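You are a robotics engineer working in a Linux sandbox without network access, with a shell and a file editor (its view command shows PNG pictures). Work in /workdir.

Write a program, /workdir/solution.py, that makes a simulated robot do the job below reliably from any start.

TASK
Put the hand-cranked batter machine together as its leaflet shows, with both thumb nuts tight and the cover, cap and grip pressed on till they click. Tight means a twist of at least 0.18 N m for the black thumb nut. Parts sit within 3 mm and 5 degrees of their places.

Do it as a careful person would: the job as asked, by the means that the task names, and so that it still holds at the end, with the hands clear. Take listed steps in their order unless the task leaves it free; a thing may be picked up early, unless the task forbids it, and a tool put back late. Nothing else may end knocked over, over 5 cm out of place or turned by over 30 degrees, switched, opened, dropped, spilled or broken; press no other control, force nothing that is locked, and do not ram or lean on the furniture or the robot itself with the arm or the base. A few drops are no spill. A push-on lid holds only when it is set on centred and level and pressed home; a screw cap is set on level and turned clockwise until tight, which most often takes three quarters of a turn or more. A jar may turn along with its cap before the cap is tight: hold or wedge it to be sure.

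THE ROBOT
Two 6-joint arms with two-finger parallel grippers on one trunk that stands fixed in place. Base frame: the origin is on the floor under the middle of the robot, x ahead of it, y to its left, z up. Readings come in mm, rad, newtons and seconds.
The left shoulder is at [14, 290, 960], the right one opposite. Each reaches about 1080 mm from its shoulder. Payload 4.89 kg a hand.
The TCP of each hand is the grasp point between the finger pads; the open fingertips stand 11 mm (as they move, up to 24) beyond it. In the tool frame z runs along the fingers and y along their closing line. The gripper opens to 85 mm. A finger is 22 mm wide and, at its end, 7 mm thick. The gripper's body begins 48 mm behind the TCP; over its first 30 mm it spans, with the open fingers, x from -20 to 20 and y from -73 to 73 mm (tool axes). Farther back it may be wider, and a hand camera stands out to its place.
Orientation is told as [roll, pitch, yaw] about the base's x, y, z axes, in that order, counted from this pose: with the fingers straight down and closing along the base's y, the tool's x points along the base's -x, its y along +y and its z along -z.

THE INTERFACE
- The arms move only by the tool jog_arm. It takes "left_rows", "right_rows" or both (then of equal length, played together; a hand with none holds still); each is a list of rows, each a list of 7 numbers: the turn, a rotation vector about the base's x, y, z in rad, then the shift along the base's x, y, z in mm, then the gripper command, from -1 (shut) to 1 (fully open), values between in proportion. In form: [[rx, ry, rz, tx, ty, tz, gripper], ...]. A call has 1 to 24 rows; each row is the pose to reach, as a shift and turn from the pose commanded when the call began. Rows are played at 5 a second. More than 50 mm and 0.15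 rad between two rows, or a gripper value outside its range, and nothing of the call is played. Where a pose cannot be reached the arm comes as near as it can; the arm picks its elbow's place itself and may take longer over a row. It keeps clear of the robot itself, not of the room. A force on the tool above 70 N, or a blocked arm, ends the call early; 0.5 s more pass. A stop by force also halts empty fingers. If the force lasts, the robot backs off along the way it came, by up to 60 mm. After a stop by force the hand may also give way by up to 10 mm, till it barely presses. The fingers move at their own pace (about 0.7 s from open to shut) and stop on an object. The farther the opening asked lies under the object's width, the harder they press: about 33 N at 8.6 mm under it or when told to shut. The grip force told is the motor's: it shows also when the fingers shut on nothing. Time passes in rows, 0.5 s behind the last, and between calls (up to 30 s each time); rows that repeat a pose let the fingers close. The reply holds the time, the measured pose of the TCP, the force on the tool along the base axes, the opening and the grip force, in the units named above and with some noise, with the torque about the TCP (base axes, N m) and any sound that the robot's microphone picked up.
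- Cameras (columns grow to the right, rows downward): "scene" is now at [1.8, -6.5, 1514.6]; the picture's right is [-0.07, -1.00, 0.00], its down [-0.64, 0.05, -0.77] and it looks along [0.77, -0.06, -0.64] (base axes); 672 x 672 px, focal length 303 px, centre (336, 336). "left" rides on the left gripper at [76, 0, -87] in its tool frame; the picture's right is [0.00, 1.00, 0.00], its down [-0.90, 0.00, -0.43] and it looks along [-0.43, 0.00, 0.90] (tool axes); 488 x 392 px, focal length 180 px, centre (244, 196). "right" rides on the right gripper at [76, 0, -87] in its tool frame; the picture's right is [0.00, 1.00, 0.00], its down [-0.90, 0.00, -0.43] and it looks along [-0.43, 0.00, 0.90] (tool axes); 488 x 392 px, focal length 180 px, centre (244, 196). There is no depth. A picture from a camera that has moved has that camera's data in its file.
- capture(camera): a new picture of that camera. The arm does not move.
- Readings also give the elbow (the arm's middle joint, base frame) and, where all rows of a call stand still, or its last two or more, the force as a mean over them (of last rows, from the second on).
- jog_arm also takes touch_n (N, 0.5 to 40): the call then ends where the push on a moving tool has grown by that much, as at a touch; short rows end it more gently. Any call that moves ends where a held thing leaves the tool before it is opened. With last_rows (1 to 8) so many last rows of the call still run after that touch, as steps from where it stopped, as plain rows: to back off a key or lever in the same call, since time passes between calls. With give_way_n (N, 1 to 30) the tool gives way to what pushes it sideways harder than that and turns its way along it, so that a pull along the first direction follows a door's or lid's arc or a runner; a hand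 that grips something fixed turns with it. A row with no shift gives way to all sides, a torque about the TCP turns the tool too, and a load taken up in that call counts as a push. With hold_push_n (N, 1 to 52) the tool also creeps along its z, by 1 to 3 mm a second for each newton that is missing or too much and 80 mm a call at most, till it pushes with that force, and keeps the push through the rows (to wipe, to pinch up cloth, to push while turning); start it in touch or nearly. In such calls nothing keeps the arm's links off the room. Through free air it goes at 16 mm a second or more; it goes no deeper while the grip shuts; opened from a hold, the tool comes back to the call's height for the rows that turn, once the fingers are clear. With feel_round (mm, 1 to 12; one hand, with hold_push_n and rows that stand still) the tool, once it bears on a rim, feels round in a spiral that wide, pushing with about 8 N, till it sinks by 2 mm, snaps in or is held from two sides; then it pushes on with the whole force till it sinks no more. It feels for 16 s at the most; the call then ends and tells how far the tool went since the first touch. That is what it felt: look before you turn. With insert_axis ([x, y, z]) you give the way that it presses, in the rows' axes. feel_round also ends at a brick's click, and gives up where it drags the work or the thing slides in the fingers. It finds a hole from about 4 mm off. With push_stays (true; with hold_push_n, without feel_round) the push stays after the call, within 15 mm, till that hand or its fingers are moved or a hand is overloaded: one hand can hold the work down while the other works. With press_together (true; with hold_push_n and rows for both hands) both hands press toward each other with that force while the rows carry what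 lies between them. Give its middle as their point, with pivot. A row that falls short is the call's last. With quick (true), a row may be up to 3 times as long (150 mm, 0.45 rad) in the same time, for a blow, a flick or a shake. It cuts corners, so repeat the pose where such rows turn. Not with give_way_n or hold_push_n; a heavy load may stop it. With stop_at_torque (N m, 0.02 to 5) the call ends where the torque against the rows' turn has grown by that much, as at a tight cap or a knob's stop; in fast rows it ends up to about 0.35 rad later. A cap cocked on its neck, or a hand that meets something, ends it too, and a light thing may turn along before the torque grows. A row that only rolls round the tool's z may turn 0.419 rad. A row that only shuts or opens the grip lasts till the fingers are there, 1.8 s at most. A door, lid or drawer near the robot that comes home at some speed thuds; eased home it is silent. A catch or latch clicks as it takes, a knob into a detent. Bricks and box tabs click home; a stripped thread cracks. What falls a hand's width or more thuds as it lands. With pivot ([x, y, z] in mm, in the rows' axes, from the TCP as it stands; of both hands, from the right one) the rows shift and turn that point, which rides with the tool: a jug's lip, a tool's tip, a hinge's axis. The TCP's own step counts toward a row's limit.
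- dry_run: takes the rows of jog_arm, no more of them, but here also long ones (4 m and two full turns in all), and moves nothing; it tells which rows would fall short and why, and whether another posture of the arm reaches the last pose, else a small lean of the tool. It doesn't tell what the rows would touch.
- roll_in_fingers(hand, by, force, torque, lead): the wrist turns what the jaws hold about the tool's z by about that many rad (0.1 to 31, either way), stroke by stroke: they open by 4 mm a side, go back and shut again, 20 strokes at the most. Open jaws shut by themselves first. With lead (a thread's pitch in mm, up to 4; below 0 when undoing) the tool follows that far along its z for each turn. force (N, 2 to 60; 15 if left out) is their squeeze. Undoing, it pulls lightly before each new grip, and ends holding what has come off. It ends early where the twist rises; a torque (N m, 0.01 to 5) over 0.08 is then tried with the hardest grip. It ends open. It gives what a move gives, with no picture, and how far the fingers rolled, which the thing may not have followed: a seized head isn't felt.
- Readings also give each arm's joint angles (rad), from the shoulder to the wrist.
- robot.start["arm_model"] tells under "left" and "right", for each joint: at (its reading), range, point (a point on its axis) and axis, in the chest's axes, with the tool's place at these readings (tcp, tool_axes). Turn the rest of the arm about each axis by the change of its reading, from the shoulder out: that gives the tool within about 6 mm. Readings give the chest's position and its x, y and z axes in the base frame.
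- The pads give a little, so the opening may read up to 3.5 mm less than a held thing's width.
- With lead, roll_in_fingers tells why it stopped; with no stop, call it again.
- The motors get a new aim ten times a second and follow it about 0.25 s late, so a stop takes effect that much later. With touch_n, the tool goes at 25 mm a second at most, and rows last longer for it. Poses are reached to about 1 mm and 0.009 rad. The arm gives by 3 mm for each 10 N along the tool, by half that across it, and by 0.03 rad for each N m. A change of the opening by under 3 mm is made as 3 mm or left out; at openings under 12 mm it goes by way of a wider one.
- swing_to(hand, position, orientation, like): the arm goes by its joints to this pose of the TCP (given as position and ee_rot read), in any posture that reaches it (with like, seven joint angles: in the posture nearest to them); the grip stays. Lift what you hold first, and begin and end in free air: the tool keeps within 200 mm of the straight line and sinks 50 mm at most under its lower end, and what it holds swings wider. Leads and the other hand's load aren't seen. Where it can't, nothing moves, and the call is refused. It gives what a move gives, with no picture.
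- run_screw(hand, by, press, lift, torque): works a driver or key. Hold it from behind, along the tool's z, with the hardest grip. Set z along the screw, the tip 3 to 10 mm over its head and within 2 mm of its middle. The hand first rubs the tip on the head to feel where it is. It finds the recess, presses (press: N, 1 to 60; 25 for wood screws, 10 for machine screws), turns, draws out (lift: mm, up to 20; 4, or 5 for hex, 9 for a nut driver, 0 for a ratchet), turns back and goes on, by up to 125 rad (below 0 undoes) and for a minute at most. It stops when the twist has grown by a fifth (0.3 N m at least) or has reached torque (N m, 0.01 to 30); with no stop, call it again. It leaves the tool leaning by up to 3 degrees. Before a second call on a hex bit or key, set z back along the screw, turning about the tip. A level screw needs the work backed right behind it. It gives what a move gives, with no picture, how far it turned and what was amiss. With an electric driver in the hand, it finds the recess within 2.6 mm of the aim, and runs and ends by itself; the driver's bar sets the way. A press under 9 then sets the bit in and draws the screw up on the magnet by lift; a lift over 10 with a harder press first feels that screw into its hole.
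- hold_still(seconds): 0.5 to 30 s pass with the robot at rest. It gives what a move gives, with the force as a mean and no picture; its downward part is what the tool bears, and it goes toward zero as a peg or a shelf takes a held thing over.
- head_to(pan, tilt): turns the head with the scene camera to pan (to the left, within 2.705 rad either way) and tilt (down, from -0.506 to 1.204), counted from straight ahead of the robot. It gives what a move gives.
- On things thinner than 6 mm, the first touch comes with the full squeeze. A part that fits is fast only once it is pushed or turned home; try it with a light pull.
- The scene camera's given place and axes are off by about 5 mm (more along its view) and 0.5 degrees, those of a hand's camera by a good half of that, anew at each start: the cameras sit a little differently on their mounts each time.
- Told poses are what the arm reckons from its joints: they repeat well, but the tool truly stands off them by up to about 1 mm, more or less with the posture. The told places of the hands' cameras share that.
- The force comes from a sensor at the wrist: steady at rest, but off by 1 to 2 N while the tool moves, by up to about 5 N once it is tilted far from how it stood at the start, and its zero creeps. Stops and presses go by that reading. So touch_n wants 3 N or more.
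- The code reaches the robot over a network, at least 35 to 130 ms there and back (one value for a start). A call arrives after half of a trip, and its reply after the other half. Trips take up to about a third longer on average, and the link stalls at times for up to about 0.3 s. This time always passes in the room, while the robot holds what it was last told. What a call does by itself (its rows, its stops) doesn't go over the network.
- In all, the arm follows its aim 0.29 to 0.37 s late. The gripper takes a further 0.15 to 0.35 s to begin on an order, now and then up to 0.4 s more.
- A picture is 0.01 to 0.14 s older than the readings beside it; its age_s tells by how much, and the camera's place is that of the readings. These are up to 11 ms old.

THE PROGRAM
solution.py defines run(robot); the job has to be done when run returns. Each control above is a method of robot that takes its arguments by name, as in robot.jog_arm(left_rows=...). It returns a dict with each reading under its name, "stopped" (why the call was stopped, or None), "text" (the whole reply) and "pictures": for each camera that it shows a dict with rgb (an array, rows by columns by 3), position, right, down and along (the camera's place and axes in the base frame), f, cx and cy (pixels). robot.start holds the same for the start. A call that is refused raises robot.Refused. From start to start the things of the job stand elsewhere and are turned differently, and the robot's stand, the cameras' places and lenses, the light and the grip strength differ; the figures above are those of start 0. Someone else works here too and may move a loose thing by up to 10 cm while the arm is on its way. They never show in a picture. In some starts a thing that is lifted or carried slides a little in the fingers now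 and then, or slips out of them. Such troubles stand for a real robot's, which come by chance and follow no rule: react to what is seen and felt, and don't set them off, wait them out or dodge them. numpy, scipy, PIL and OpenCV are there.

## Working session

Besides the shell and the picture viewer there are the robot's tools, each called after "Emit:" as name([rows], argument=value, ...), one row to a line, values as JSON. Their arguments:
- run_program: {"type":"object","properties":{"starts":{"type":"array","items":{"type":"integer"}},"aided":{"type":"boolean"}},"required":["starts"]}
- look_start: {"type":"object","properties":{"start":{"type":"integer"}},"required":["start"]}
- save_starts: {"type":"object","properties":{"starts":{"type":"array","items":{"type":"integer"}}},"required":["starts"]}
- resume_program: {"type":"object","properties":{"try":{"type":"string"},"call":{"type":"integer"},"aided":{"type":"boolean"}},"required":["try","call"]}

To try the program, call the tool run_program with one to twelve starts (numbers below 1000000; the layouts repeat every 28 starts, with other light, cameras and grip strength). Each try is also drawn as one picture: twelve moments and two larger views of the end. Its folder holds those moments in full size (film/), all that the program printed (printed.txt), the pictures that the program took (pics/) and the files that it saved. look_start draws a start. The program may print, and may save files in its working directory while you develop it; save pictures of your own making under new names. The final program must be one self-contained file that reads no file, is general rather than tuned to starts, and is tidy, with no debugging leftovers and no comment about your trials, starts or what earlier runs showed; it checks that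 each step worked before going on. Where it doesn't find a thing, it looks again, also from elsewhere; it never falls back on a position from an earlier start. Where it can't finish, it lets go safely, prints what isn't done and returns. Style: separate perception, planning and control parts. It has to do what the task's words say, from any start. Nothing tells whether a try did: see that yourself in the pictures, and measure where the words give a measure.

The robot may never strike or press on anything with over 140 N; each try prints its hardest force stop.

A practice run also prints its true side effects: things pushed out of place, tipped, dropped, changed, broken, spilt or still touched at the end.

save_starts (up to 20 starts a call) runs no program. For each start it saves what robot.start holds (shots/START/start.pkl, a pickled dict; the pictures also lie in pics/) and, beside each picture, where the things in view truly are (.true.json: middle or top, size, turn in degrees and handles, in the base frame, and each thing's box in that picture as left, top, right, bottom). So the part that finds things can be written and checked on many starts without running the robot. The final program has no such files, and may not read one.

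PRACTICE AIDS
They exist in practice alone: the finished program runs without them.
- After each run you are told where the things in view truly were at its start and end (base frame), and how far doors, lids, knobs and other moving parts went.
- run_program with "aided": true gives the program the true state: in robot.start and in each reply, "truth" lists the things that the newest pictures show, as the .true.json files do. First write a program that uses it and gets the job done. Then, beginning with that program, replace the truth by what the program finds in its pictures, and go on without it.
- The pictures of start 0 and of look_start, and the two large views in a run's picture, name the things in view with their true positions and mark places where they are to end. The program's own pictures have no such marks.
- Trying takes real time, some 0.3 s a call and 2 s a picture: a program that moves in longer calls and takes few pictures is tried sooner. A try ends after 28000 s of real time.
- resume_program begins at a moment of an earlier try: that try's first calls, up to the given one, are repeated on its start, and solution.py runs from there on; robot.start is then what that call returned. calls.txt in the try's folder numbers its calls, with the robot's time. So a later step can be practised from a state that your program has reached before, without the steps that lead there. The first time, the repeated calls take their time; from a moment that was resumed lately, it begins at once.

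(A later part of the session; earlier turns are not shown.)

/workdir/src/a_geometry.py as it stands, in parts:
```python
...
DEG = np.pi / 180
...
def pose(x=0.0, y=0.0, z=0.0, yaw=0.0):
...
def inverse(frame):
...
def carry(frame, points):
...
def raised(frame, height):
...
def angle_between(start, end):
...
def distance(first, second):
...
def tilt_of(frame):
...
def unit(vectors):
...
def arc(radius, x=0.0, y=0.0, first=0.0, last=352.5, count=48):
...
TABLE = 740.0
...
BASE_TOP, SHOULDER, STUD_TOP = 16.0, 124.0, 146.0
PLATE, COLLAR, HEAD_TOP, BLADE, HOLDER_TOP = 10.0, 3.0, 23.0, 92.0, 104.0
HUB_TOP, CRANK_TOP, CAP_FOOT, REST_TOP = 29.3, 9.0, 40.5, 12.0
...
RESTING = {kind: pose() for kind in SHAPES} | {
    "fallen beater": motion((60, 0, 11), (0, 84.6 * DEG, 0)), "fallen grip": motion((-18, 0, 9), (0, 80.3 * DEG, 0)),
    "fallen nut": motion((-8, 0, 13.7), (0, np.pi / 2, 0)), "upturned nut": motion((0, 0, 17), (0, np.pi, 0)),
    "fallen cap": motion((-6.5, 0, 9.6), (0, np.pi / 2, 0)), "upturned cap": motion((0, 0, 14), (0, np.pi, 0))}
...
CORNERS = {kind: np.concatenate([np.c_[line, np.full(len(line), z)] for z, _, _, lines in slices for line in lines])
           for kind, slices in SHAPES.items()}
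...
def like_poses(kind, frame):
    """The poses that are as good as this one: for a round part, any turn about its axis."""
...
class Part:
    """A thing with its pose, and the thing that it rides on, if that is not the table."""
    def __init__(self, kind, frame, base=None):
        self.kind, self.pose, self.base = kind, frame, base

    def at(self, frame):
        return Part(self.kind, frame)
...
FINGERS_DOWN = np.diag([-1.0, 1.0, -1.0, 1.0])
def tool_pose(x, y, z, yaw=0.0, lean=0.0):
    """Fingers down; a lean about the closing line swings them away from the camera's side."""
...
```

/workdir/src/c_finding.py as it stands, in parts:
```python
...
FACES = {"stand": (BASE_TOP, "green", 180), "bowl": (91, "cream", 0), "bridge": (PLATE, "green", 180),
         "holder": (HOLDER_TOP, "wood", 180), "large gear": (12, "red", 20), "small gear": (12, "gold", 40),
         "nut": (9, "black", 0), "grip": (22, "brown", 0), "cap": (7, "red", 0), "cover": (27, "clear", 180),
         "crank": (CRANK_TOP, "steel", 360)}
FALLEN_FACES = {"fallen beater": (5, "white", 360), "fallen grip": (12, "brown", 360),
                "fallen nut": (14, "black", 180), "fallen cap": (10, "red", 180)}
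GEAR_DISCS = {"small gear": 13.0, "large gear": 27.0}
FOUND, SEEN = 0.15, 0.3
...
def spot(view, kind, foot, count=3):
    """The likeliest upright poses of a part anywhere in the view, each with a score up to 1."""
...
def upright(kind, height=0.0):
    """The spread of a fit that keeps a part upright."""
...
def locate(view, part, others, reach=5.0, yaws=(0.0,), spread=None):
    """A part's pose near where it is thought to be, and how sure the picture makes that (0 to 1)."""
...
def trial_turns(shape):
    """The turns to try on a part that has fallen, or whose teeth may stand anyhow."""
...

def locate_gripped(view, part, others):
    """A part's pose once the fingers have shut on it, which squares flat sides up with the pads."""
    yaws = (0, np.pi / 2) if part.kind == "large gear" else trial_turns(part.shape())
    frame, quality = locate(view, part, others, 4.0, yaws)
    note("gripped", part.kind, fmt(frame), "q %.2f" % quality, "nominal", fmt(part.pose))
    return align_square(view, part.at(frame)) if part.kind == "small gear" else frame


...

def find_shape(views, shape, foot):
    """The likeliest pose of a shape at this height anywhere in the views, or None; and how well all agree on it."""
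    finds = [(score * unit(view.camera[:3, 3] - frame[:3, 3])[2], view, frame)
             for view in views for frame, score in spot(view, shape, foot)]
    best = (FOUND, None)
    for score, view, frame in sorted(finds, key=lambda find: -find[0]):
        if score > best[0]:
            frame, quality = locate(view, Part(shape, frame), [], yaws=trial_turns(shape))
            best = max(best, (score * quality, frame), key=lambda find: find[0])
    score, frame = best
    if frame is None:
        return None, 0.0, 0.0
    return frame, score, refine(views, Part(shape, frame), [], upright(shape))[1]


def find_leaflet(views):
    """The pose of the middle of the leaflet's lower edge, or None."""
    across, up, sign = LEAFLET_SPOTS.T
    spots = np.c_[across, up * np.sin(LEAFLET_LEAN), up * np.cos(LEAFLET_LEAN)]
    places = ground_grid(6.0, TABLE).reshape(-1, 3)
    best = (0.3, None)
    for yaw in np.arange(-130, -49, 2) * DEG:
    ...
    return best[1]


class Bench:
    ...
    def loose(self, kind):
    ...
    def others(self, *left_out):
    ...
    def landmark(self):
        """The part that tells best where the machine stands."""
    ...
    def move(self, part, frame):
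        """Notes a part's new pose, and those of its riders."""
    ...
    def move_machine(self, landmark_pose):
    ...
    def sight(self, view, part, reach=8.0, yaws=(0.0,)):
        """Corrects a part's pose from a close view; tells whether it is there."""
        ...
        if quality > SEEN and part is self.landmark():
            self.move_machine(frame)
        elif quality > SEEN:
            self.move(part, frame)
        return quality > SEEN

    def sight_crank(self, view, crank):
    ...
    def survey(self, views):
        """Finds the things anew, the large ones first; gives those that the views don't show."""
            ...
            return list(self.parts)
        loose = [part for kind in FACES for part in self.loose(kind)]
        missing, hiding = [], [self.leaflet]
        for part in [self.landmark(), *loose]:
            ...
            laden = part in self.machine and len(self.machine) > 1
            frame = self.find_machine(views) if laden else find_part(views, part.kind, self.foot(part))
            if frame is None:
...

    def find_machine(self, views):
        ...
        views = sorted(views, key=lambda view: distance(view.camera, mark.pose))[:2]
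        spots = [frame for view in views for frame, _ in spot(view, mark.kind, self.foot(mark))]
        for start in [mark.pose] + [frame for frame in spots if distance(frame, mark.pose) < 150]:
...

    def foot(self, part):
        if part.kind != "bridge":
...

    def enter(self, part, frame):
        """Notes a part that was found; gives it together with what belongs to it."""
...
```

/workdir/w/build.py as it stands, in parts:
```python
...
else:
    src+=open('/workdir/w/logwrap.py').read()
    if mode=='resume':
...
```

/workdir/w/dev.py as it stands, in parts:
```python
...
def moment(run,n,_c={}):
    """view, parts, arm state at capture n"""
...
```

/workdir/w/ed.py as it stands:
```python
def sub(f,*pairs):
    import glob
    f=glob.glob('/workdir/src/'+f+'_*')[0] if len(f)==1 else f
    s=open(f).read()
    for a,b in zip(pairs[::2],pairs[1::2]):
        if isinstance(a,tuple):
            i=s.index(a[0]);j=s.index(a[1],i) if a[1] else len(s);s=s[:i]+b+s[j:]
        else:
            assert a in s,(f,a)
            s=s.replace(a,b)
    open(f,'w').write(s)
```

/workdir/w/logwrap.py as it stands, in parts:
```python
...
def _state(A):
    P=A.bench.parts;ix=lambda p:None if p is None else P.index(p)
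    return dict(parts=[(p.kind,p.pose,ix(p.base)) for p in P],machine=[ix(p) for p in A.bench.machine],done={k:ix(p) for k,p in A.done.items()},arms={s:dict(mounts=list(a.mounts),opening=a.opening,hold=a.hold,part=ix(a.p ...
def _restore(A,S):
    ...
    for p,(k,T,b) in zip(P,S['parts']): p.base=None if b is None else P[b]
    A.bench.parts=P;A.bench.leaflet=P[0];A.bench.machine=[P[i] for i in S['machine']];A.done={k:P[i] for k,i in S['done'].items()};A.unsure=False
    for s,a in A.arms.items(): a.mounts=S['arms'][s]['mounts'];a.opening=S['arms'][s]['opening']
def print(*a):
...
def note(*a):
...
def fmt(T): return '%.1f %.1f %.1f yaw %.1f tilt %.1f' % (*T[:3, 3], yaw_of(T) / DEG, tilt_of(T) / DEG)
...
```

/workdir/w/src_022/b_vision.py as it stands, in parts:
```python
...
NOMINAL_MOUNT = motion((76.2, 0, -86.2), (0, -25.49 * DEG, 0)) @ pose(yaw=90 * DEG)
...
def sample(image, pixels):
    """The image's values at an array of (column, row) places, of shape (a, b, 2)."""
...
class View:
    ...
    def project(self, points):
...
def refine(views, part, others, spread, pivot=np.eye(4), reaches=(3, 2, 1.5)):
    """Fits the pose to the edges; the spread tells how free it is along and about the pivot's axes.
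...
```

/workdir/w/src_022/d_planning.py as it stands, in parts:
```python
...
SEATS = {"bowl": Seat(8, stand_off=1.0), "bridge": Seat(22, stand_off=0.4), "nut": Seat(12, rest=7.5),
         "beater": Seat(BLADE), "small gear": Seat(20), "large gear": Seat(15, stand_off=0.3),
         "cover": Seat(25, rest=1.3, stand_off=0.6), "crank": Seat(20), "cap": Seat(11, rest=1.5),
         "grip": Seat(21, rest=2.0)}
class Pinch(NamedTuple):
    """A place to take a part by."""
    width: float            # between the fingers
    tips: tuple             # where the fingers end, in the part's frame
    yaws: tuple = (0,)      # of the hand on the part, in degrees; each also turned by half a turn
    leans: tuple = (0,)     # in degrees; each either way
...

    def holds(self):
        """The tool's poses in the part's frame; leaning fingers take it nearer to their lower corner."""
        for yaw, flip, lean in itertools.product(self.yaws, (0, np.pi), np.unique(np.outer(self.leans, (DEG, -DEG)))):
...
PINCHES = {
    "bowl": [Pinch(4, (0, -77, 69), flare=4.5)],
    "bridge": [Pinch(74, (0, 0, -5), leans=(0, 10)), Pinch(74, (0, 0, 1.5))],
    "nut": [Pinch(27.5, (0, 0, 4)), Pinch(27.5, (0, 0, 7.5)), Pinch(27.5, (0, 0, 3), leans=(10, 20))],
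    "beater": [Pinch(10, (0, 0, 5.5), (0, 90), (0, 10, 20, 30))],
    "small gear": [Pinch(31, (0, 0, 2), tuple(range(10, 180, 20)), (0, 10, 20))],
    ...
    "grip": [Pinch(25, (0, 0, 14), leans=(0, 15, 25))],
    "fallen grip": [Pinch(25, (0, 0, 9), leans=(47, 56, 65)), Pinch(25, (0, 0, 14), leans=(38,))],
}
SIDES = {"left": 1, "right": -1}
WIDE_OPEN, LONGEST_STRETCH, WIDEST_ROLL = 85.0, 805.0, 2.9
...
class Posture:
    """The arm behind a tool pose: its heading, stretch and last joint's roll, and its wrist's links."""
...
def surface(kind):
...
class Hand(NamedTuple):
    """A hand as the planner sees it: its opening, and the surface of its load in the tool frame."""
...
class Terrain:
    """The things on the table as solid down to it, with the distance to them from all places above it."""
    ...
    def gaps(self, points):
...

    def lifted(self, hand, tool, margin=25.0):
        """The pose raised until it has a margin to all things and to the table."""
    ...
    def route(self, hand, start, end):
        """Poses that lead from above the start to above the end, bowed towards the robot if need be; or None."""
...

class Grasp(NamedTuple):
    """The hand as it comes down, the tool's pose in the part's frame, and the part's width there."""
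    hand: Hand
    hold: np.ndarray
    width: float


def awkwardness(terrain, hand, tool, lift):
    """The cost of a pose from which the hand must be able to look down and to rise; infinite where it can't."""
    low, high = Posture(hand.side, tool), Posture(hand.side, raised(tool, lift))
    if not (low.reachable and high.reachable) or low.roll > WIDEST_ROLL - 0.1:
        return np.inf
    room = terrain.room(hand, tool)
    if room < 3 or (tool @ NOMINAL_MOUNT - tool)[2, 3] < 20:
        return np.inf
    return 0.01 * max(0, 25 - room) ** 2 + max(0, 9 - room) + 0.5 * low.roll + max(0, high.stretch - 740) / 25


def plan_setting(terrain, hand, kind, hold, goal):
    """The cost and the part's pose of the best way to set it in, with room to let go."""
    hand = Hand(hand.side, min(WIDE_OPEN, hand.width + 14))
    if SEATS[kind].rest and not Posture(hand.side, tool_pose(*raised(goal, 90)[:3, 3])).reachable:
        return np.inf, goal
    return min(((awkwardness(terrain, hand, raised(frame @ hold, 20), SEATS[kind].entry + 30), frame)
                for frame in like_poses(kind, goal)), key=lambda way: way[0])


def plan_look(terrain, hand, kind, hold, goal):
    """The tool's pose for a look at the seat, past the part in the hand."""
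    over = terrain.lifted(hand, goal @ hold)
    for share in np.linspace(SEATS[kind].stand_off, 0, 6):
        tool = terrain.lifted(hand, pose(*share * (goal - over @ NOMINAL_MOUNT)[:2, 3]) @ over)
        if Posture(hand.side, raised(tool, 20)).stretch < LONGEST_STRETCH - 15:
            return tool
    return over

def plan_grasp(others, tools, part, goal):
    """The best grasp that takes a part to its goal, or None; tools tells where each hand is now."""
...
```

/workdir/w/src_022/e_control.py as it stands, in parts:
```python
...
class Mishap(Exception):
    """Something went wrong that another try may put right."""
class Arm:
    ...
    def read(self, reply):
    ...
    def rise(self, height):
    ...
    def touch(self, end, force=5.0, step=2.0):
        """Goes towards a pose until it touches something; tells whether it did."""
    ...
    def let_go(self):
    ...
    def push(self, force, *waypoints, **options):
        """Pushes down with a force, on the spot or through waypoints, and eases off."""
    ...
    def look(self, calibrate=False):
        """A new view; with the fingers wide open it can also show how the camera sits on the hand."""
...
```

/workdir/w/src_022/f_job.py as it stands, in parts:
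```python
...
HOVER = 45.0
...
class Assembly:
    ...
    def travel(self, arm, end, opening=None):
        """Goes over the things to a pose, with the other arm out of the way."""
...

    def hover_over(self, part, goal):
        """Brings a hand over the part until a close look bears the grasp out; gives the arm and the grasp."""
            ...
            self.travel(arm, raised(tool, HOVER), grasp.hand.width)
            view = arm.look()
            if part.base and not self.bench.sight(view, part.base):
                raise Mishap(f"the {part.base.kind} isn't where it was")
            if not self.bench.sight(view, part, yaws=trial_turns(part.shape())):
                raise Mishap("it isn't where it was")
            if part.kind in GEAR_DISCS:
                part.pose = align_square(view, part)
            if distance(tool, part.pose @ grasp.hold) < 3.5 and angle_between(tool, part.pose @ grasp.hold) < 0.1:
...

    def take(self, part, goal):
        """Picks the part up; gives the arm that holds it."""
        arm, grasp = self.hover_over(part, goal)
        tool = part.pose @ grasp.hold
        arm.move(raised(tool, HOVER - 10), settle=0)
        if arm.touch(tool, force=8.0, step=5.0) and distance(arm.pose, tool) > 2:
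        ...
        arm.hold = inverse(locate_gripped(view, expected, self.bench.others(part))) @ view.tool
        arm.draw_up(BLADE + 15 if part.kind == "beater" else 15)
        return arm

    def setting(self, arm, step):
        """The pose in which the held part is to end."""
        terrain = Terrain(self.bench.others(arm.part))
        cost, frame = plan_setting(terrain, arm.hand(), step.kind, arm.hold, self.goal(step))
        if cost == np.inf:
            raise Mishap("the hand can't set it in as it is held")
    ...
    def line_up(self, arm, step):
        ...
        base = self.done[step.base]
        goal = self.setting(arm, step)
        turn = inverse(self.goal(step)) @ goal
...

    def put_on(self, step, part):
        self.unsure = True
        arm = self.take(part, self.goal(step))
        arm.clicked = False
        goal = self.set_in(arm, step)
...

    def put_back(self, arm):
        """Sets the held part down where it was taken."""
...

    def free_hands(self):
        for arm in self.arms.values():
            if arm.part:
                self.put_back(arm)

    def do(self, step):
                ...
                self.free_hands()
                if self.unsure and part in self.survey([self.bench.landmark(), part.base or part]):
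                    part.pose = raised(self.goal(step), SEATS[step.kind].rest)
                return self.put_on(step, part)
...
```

```bash
cd /workdir && python - <<'E'
exec(open('w/ed.py').read())
sub('a','''        self.kind, self.pose, self.base = kind, frame, base
''','''        self.kind, self.pose, self.base = kind, frame, base
        self.handled = False
''')
sub('c',('def find_shape','\n\ndef find_leaflet'),'''class Find(NamedTuple):
    """A shape in a pose, with its score in the best view and the support that all views give it."""
    shape: Part
    score: float
    support: float


def find_shape(views, shape, foot):
    """The likeliest find of a shape at this height anywhere in the views, or None."""
    spots = [(score * unit(view.camera[:3, 3] - frame[:3, 3])[2], view, frame)
             for view in views for frame, score in spot(view, shape, foot)]
    best, found = FOUND, None
    for score, view, frame in sorted(spots, key=lambda each: -each[0]):
        if score > best:
            frame, quality = locate(view, Part(shape, frame), [], yaws=trial_turns(shape))
            if score * quality > best:
                best, found = score * quality, Part(shape, frame)
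    return found and Find(found, best, refine(views, found, [], upright(shape))[1])


def find_part(views, part):
    """A loose part's pose, or None; one that has been in the hand may have fallen over, or onto something."""
    feet = (REST_TOP, 0.0) if part.kind == "bridge" else (0.0, BASE_TOP)
    ways = [(part.kind, feet[0], 1.15)]
    if part.handled or part.kind == "grip":
        ways += [(part.kind, feet[1], 1.0), (f"fallen {part.kind}", 0.0, 1.0)]
    finds = [(find.score * find.support * favour, find) for shape, foot, favour in ways
             if shape in FACES | FALLEN_FACES and (find := find_shape(views, shape, TABLE + foot))]
    note("found", part.kind, *("| %s %s %.2f %.2f" % (f.shape.kind[:6], fmt(f.shape.pose), f.score, f.support) for _, f in finds))
    if not finds:
        return None
    _, (shape, _, support) = max(finds, key=lambda each: each[0])
    if part.handled and shape.kind == part.kind:
        propped, better = refine(views, shape, [], (5, 5, 5, 0.15, 0.15, 0.05), reaches=(5, 4, 3, 2, 1.5))
        note("found propped", fmt(propped), round(better, 2))
        if better > support + 0.2:
            return propped
    return shape.pose @ RESTING[shape.kind] if shape.kind == part.kind or support > 0.5 else None
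''','''def locate_gripped''','''def shows_bore(view, part):
    """Whether a standing nut or cap has a dark hole where its closed top should be."""
    rings = np.insert([arc(2.0), arc(6.5)], 2, CORNERS[part.kind][:, 2].max(), axis=2)
    middle, around = np.median(sample(view.rgb[..., 0], view.project(carry(part.pose, rings))), axis=1)
    note("bore %.2f" % (middle / around))
    return middle < 0.6 * around


def locate_gripped''',
'''        loose = [part for kind in FACES for part in self.loose(kind)]
''','''        loose = [part for kind in FACES for part in sorted(self.loose(kind), key=lambda part: part.handled)]
        loose += [part for part in self.loose("beater") if part.handled]
''','find_part(views, part.kind, self.foot(part))','find_part(views, part)','''            if frame is None:
                missing''','''            if frame is None and part.base in (None, *self.machine, *missing):
                missing''','spot(view, mark.kind, self.foot(mark))','spot(view, mark.kind, mark.pose[2, 3])',
('    def foot(self, part):','    def enter('),'','''            self.move_machine(frame)
            return self.machine
        self.move(part, frame)
        return [each for each in self.parts if part in (each, each.base)]''','''            self.move_machine(frame)
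            return self.machine[1:] if part.kind == "bridge" else self.machine
        self.move(part, frame)
        part.base = None
        return [each for each in self.parts if part in (each, each.base)]''')
sub('d',('    "fallen grip": [Pinch','SIDES = {'),'''    "fallen beater": [Pinch(10, (81, 0, 2), leans=(0, 24, 33, 47))],
    "fallen grip": [Pinch(25, (6.5, 0, 2), leans=(0, 15, 24, 33, 42))],
    **{f"{way} {kind}": [Pinch(width, (0, 0, 2), leans=(0, 22, 38, 52))]
       for way in ("fallen", "upturned") for kind, width in (("nut", 27.5), ("cap", 19))},
}
QUARTER_TURNED = {"upturned nut": "fallen nut", "fallen nut": "nut", "upturned cap": "fallen cap", "fallen cap": "cap"}
''',"in the part's frame\n    yaws","in the frame of its shape\n    yaws",'''"""The tool's poses in the part's frame; leaning fingers take it nearer''','''"""The tool's poses in that frame; leaning fingers take the part nearer''',
'''    def lifted(self''','''    def free_place(self, near):
        """A place well inside the table's edges, with room about it and not far from a pose."""
        places = np.array(list(itertools.product(range(670, 830, 15), range(-380, 290, 15), [TABLE])))
        merits = np.minimum(self.gaps(places), 70) - 0.08 * np.linalg.norm(places - near[:3, 3], axis=1)
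        return pose(*places[merits.argmax()])

    def lifted(self''',
('class Grasp(','def plan_look'),'''class Grasp(NamedTuple):
    """The hand as it comes down, the part's pose, the tool's pose in the part's frame, and the width there."""
    hand: Hand
    frame: np.ndarray
    hold: np.ndarray
    width: float


def awkwardness(terrain, hand, tool, lift):
    """The cost of a pose from which the hand must be able to look down and to rise; infinite where it can't."""
    lean = tilt_of(tool @ FINGERS_DOWN)
    if lean > 70 * DEG or (tool @ NOMINAL_MOUNT - tool)[2, 3] < 15:
        return np.inf
    low, high = Posture(hand.side, tool), Posture(hand.side, raised(tool, lift))
    if not (low.reachable and high.reachable) or low.roll > WIDEST_ROLL - 0.1:
        return np.inf
    room = terrain.room(hand, tool)
    if room < 3:
        return np.inf
    return (0.01 * max(0, 25 - room) ** 2 + max(0, 9 - room) + 0.5 * low.roll + max(0, high.stretch - 740) / 25
            + 4 * lean + 10 * max(0, lean - 0.9))


def plan_setting(terrain, hand, kind, hold, goals):
    """The cost and the pose of the goal in which a part is best set down, with room to let go."""
    hand = Hand(hand.side, min(WIDE_OPEN, hand.width + 14))
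    if SEATS[kind].rest and not Posture(hand.side, tool_pose(*raised(goals[0], 90)[:3, 3])).reachable:
        return np.inf, goals[0]
    clear = 8 if goals[0][2, 3] < TABLE + BASE_TOP - 1 else 20
    return min(((awkwardness(terrain, hand, raised(goal @ hold, clear), SEATS[kind].entry + 30), goal)
                for goal in goals), key=lambda way: way[0])


''',('def plan_grasp',None),'''def plan_grasp(others, tools, part, goals):
    """The best grasp that takes a part to one of the goals, or None; tools tells where each hand is now."""
    terrain, shape = Terrain(others), part.shape()
    surroundings = Terrain([other for other in others if other is not part.base]) if part.base else terrain
    ways = []
    for (rank, pinch), side in itertools.product(enumerate(PINCHES[shape]), tools):
        for hold in inverse(RESTING[shape]) @ list(pinch.holds()):
            setting_cost, goal = plan_setting(terrain, Hand(side, pinch.width), part.kind, hold, goals)
            for frame, slack in itertools.product(like_poses(shape, part.pose), (24, 14)):
                hand, tool = Hand(side, min(WIDE_OPEN, pinch.width + slack)), frame @ hold
                cost = (setting_cost + awkwardness(surroundings, hand, tool, BLADE + 30 if part.base else 60)
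                        + distance(tools[side], tool) / 400 + 0.6 * angle_between(tools[side], tool))
                if cost < np.inf:
                    ways.append((cost + 2 * rank - slack / 10, Grasp(hand, frame, hold, pinch.width), goal))
    for _, grasp, goal in sorted(ways, key=lambda way: way[0])[:40]:
        loaded = Hand(grasp.hand.side, grasp.width, carry(inverse(grasp.hold), surface(part.kind)))
        if terrain.route(loaded, grasp.frame @ grasp.hold, goal @ grasp.hold):
            note("plan", shape, grasp.hand[:2], fmt(grasp.frame @ grasp.hold @ FINGERS_DOWN), "room %.0f cost %.1f set" % (surroundings.room(grasp.hand, grasp.frame @ grasp.hold), _), fmt(goal @ grasp.hold @ FINGERS_DOWN))
            return grasp
    return None


def plan_detour(others, tools, part, goals):
    """The poses on a free place by way of which a part has to go, if it can't go straight to the goals.

    A nut or cap that has landed wrongly gets a quarter turn towards upright, where there is room for that.
    """
    def on_table(shape):
        place = Terrain(others).free_place(part.pose)
        return [place @ pose(yaw=yaw * DEG) @ RESTING[shape] for yaw in range(90, 271, 15)]

    detour = on_table(QUARTER_TURNED[part.shape()]) if part.shape() in QUARTER_TURNED else []
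    return detour if plan_grasp(others, tools, part, detour or goals) else on_table(part.shape())


''')
sub('f',('    def hover_over','            view = arm.look()\n            if part.base'),'''    def goals(self, step):
        return like_poses(step.kind, self.goal(step))

    def plan(self, planner, part, goals):
        return planner(self.bench.others(part), {side: arm.aim for side, arm in self.arms.items()}, part, goals)

    def hover_over(self, part, goals):
        """Brings a hand over the part until a close look bears the grasp out; gives the arm and the grasp."""
        for _ in range(4):
            grasp = self.plan(plan_grasp, part, goals)
            if grasp is None:
                raise Mishap("no hand can get at it")
            arm, part.pose, tool = self.arms[grasp.hand.side], grasp.frame, grasp.frame @ grasp.hold
            self.travel(arm, raised(tool, HOVER), grasp.hand.width)
''','''            if part.kind in GEAR_DISCS:
                part.pose = align''','''            if part.shape() in ("nut", "cap") and shows_bore(view, part):
                part.pose, self.unsure = part.pose @ RESTING[f"upturned {part.kind}"], False
                raise Mishap("it stands on its head")
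            if part.kind in GEAR_DISCS:
                part.pose = align''','def take(self, part, goal):','def take(self, part, goals):','''self.hover_over(part, goal)
        tool = part.pose @ grasp.hold
''','''self.hover_over(part, goals)
        tool, part.handled = part.pose @ grasp.hold, True
''','BLADE + 15 if part.kind == "beater" else 15','BLADE + 15 if part.shape() == "beater" else 15',
'''    def setting(self, arm, step):
        """The pose in which the held part is to end."""''','''    def setting(self, arm, goals):
        """The goal in which the held part is to end."""''','step.kind, arm.hold, self.goal(step))\n        if cost','arm.part.kind, arm.hold, goals)\n        if cost',
'goal = self.setting(arm, step)','goal = self.setting(arm, self.goals(step))',
'''    def put_on(self, step, part):
        self.unsure = True
        arm = self.take(part, self.goal(step))
''','''    def make_ready(self, step, part):
        """Sets a part down anew for as long as it can't go straight to its seat."""
        for _ in range(4):
            detour = self.plan(plan_detour, part, self.goals(step))
            if not detour:
                return
            arm = self.take(part, detour)
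            part.pose, part.base = self.setting(arm, detour), None
            self.set_down(arm)
        raise Mishap("no hand can bring it to its seat")

    def put_on(self, step, part):
        self.unsure = True
        self.make_ready(step, part)
        arm = self.take(part, self.goals(step))
''',('    def put_back','    def free_hands'),'''    def set_down(self, arm):
        """Sets the held part down in the pose that is noted for it, feeling for its slot if it has one."""
        tool = arm.part.pose @ arm.hold
        self.travel(arm, raised(tool, SEATS[arm.part.kind].entry + 10))
        arm.touch(raised(tool, -5), step=3.0)
        if arm.part.base and distance(arm.pose, tool) > 5:
            arm.push(8.0, feel_round=4.0)
        arm.let_go()
        arm.rise(HOVER)

''','self.put_back(arm)','self.set_down(arm)','self.survey([self.bench.landmark(), part.base or part])','self.survey([self.bench.landmark(), part])',
'''                    part.pose = raised(self.goal(step), SEATS[step.kind].rest)''','''                    part.pose, part.base = raised(self.goal(step), SEATS[step.kind].rest), None''',
'self.bench.sight(view, part, yaws=trial_turns(part.shape()))','self.bench.sight(view, part, 20.0 if part.shape() in FALLEN_FACES else 8.0, trial_turns(part.shape()))')
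sub('w/logwrap.py',"machine=[ix(p)","handled=[p.handled for p in P],machine=[ix(p)","    A.bench.parts=P;","    for p,h in zip(P,S.get('handled',[])): p.handled=h\n    A.bench.parts=P;")
E
cat > w/t22.py <<'E'
exec(open('/workdir/w/dev.py').read())
import re
R=[];note=lambda *a:R.append(a[0][5:])
for kind in('nut','cap'):
  for d in sorted(glob.glob('runs/02[02]_*')):
    for m in re.finditer(r'#(\d+) capture[^\n]*\n +sight %s (\S+) (\S+)[^\n]* q (0.9|1.0)'%kind,open(d+'/calls_log.txt').read()):
        v,P,a=moment(d[5:],int(m.group(1)));shows_bore(v,Part(kind,pose(float(m.group(2)),float(m.group(3)),740)))
    moment.__defaults__[0].clear()
  print(kind,len(R),sorted(R)[:6]);R.clear()
E
python w/t22.py; cat w/t11.py
```

```text
nut 43 ['0.96', '0.97', '0.98', '0.98', '0.98', '0.99']
cap 25 ['0.91', '0.93', '0.94', '0.95', '0.96', '0.97']
exec(open('w/dev.py').read())
if not os.path.exists('w/layouts.pkl'):
    LY={}
    note=lambda *a:0
    for k in range(28):
        th=[]
        for s in (k,k+28): th+=sum((json.load(open(f))['things'] for f in glob.glob(f'shots/{s}/pics/*.true.json')),[])
        for n,V,P,t in surveys(f'runs/01[34]_start{k}'): th+=t
        st=pickle.load(open(f'shots/{k}/start.pkl','rb'));L=find_leaflet([View(st['pictures']['scene'])])
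        LY[k]=(th,L);print(k,L is not None and fmt(L))
    pickle.dump(LY,open('w/layouts.pkl','wb'))
LY=pickle.load(open('w/layouts.pkl','rb'));N=[]
def note(*a):N.append(a)
for k in map(int,sys.argv[1:]):
    th,L=LY[k];P=true_parts(th)+[Part('leaflet',L if L is not None and 940<L[0,3] else pose(970,0,740,-np.pi/2))]
    bs=[p for p in P if p.kind=='beater']
    if not any(p.kind=='holder' for p in P) and len(bs)==2:P.append(Part('holder',at_height(between(bs[0].pose,bs[1].pose,.5),740)))
    for b in bs:b.base=([p for p in P if p.kind=='holder']+[None])[0]
    done={'stand':[p for p in P if p.kind=='stand'][0]};out=[];t=time.time()
    for st in STEPS:
        c=[p for p in P if p.kind==st.kind and p not in done.values()];goal=done[st.base].pose@st.offset
        if not c: done[st.name]=Part(st.kind,goal);P.append(done[st.name]);out.append('?');continue
        p=min(c,key=lambda p:distance(p.pose,goal));O=[q for q in P if q is not p]
        g=plan_grasp(O,{s:rest_pose(s) for s in SIDES},p,goal)
        if g is None: out.append('NONE '+st.name)
        else:
            cost=float(N[-1][-1].split()[3])
            out.append(g.hand.side[0] if cost<6 else '\n   '+' '.join(map(str,N[-1][1:])))
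        p.pose=goal;done[st.name]=p
    print(k,'%.0fs'%(time.time()-t),*out,flush=True)
```

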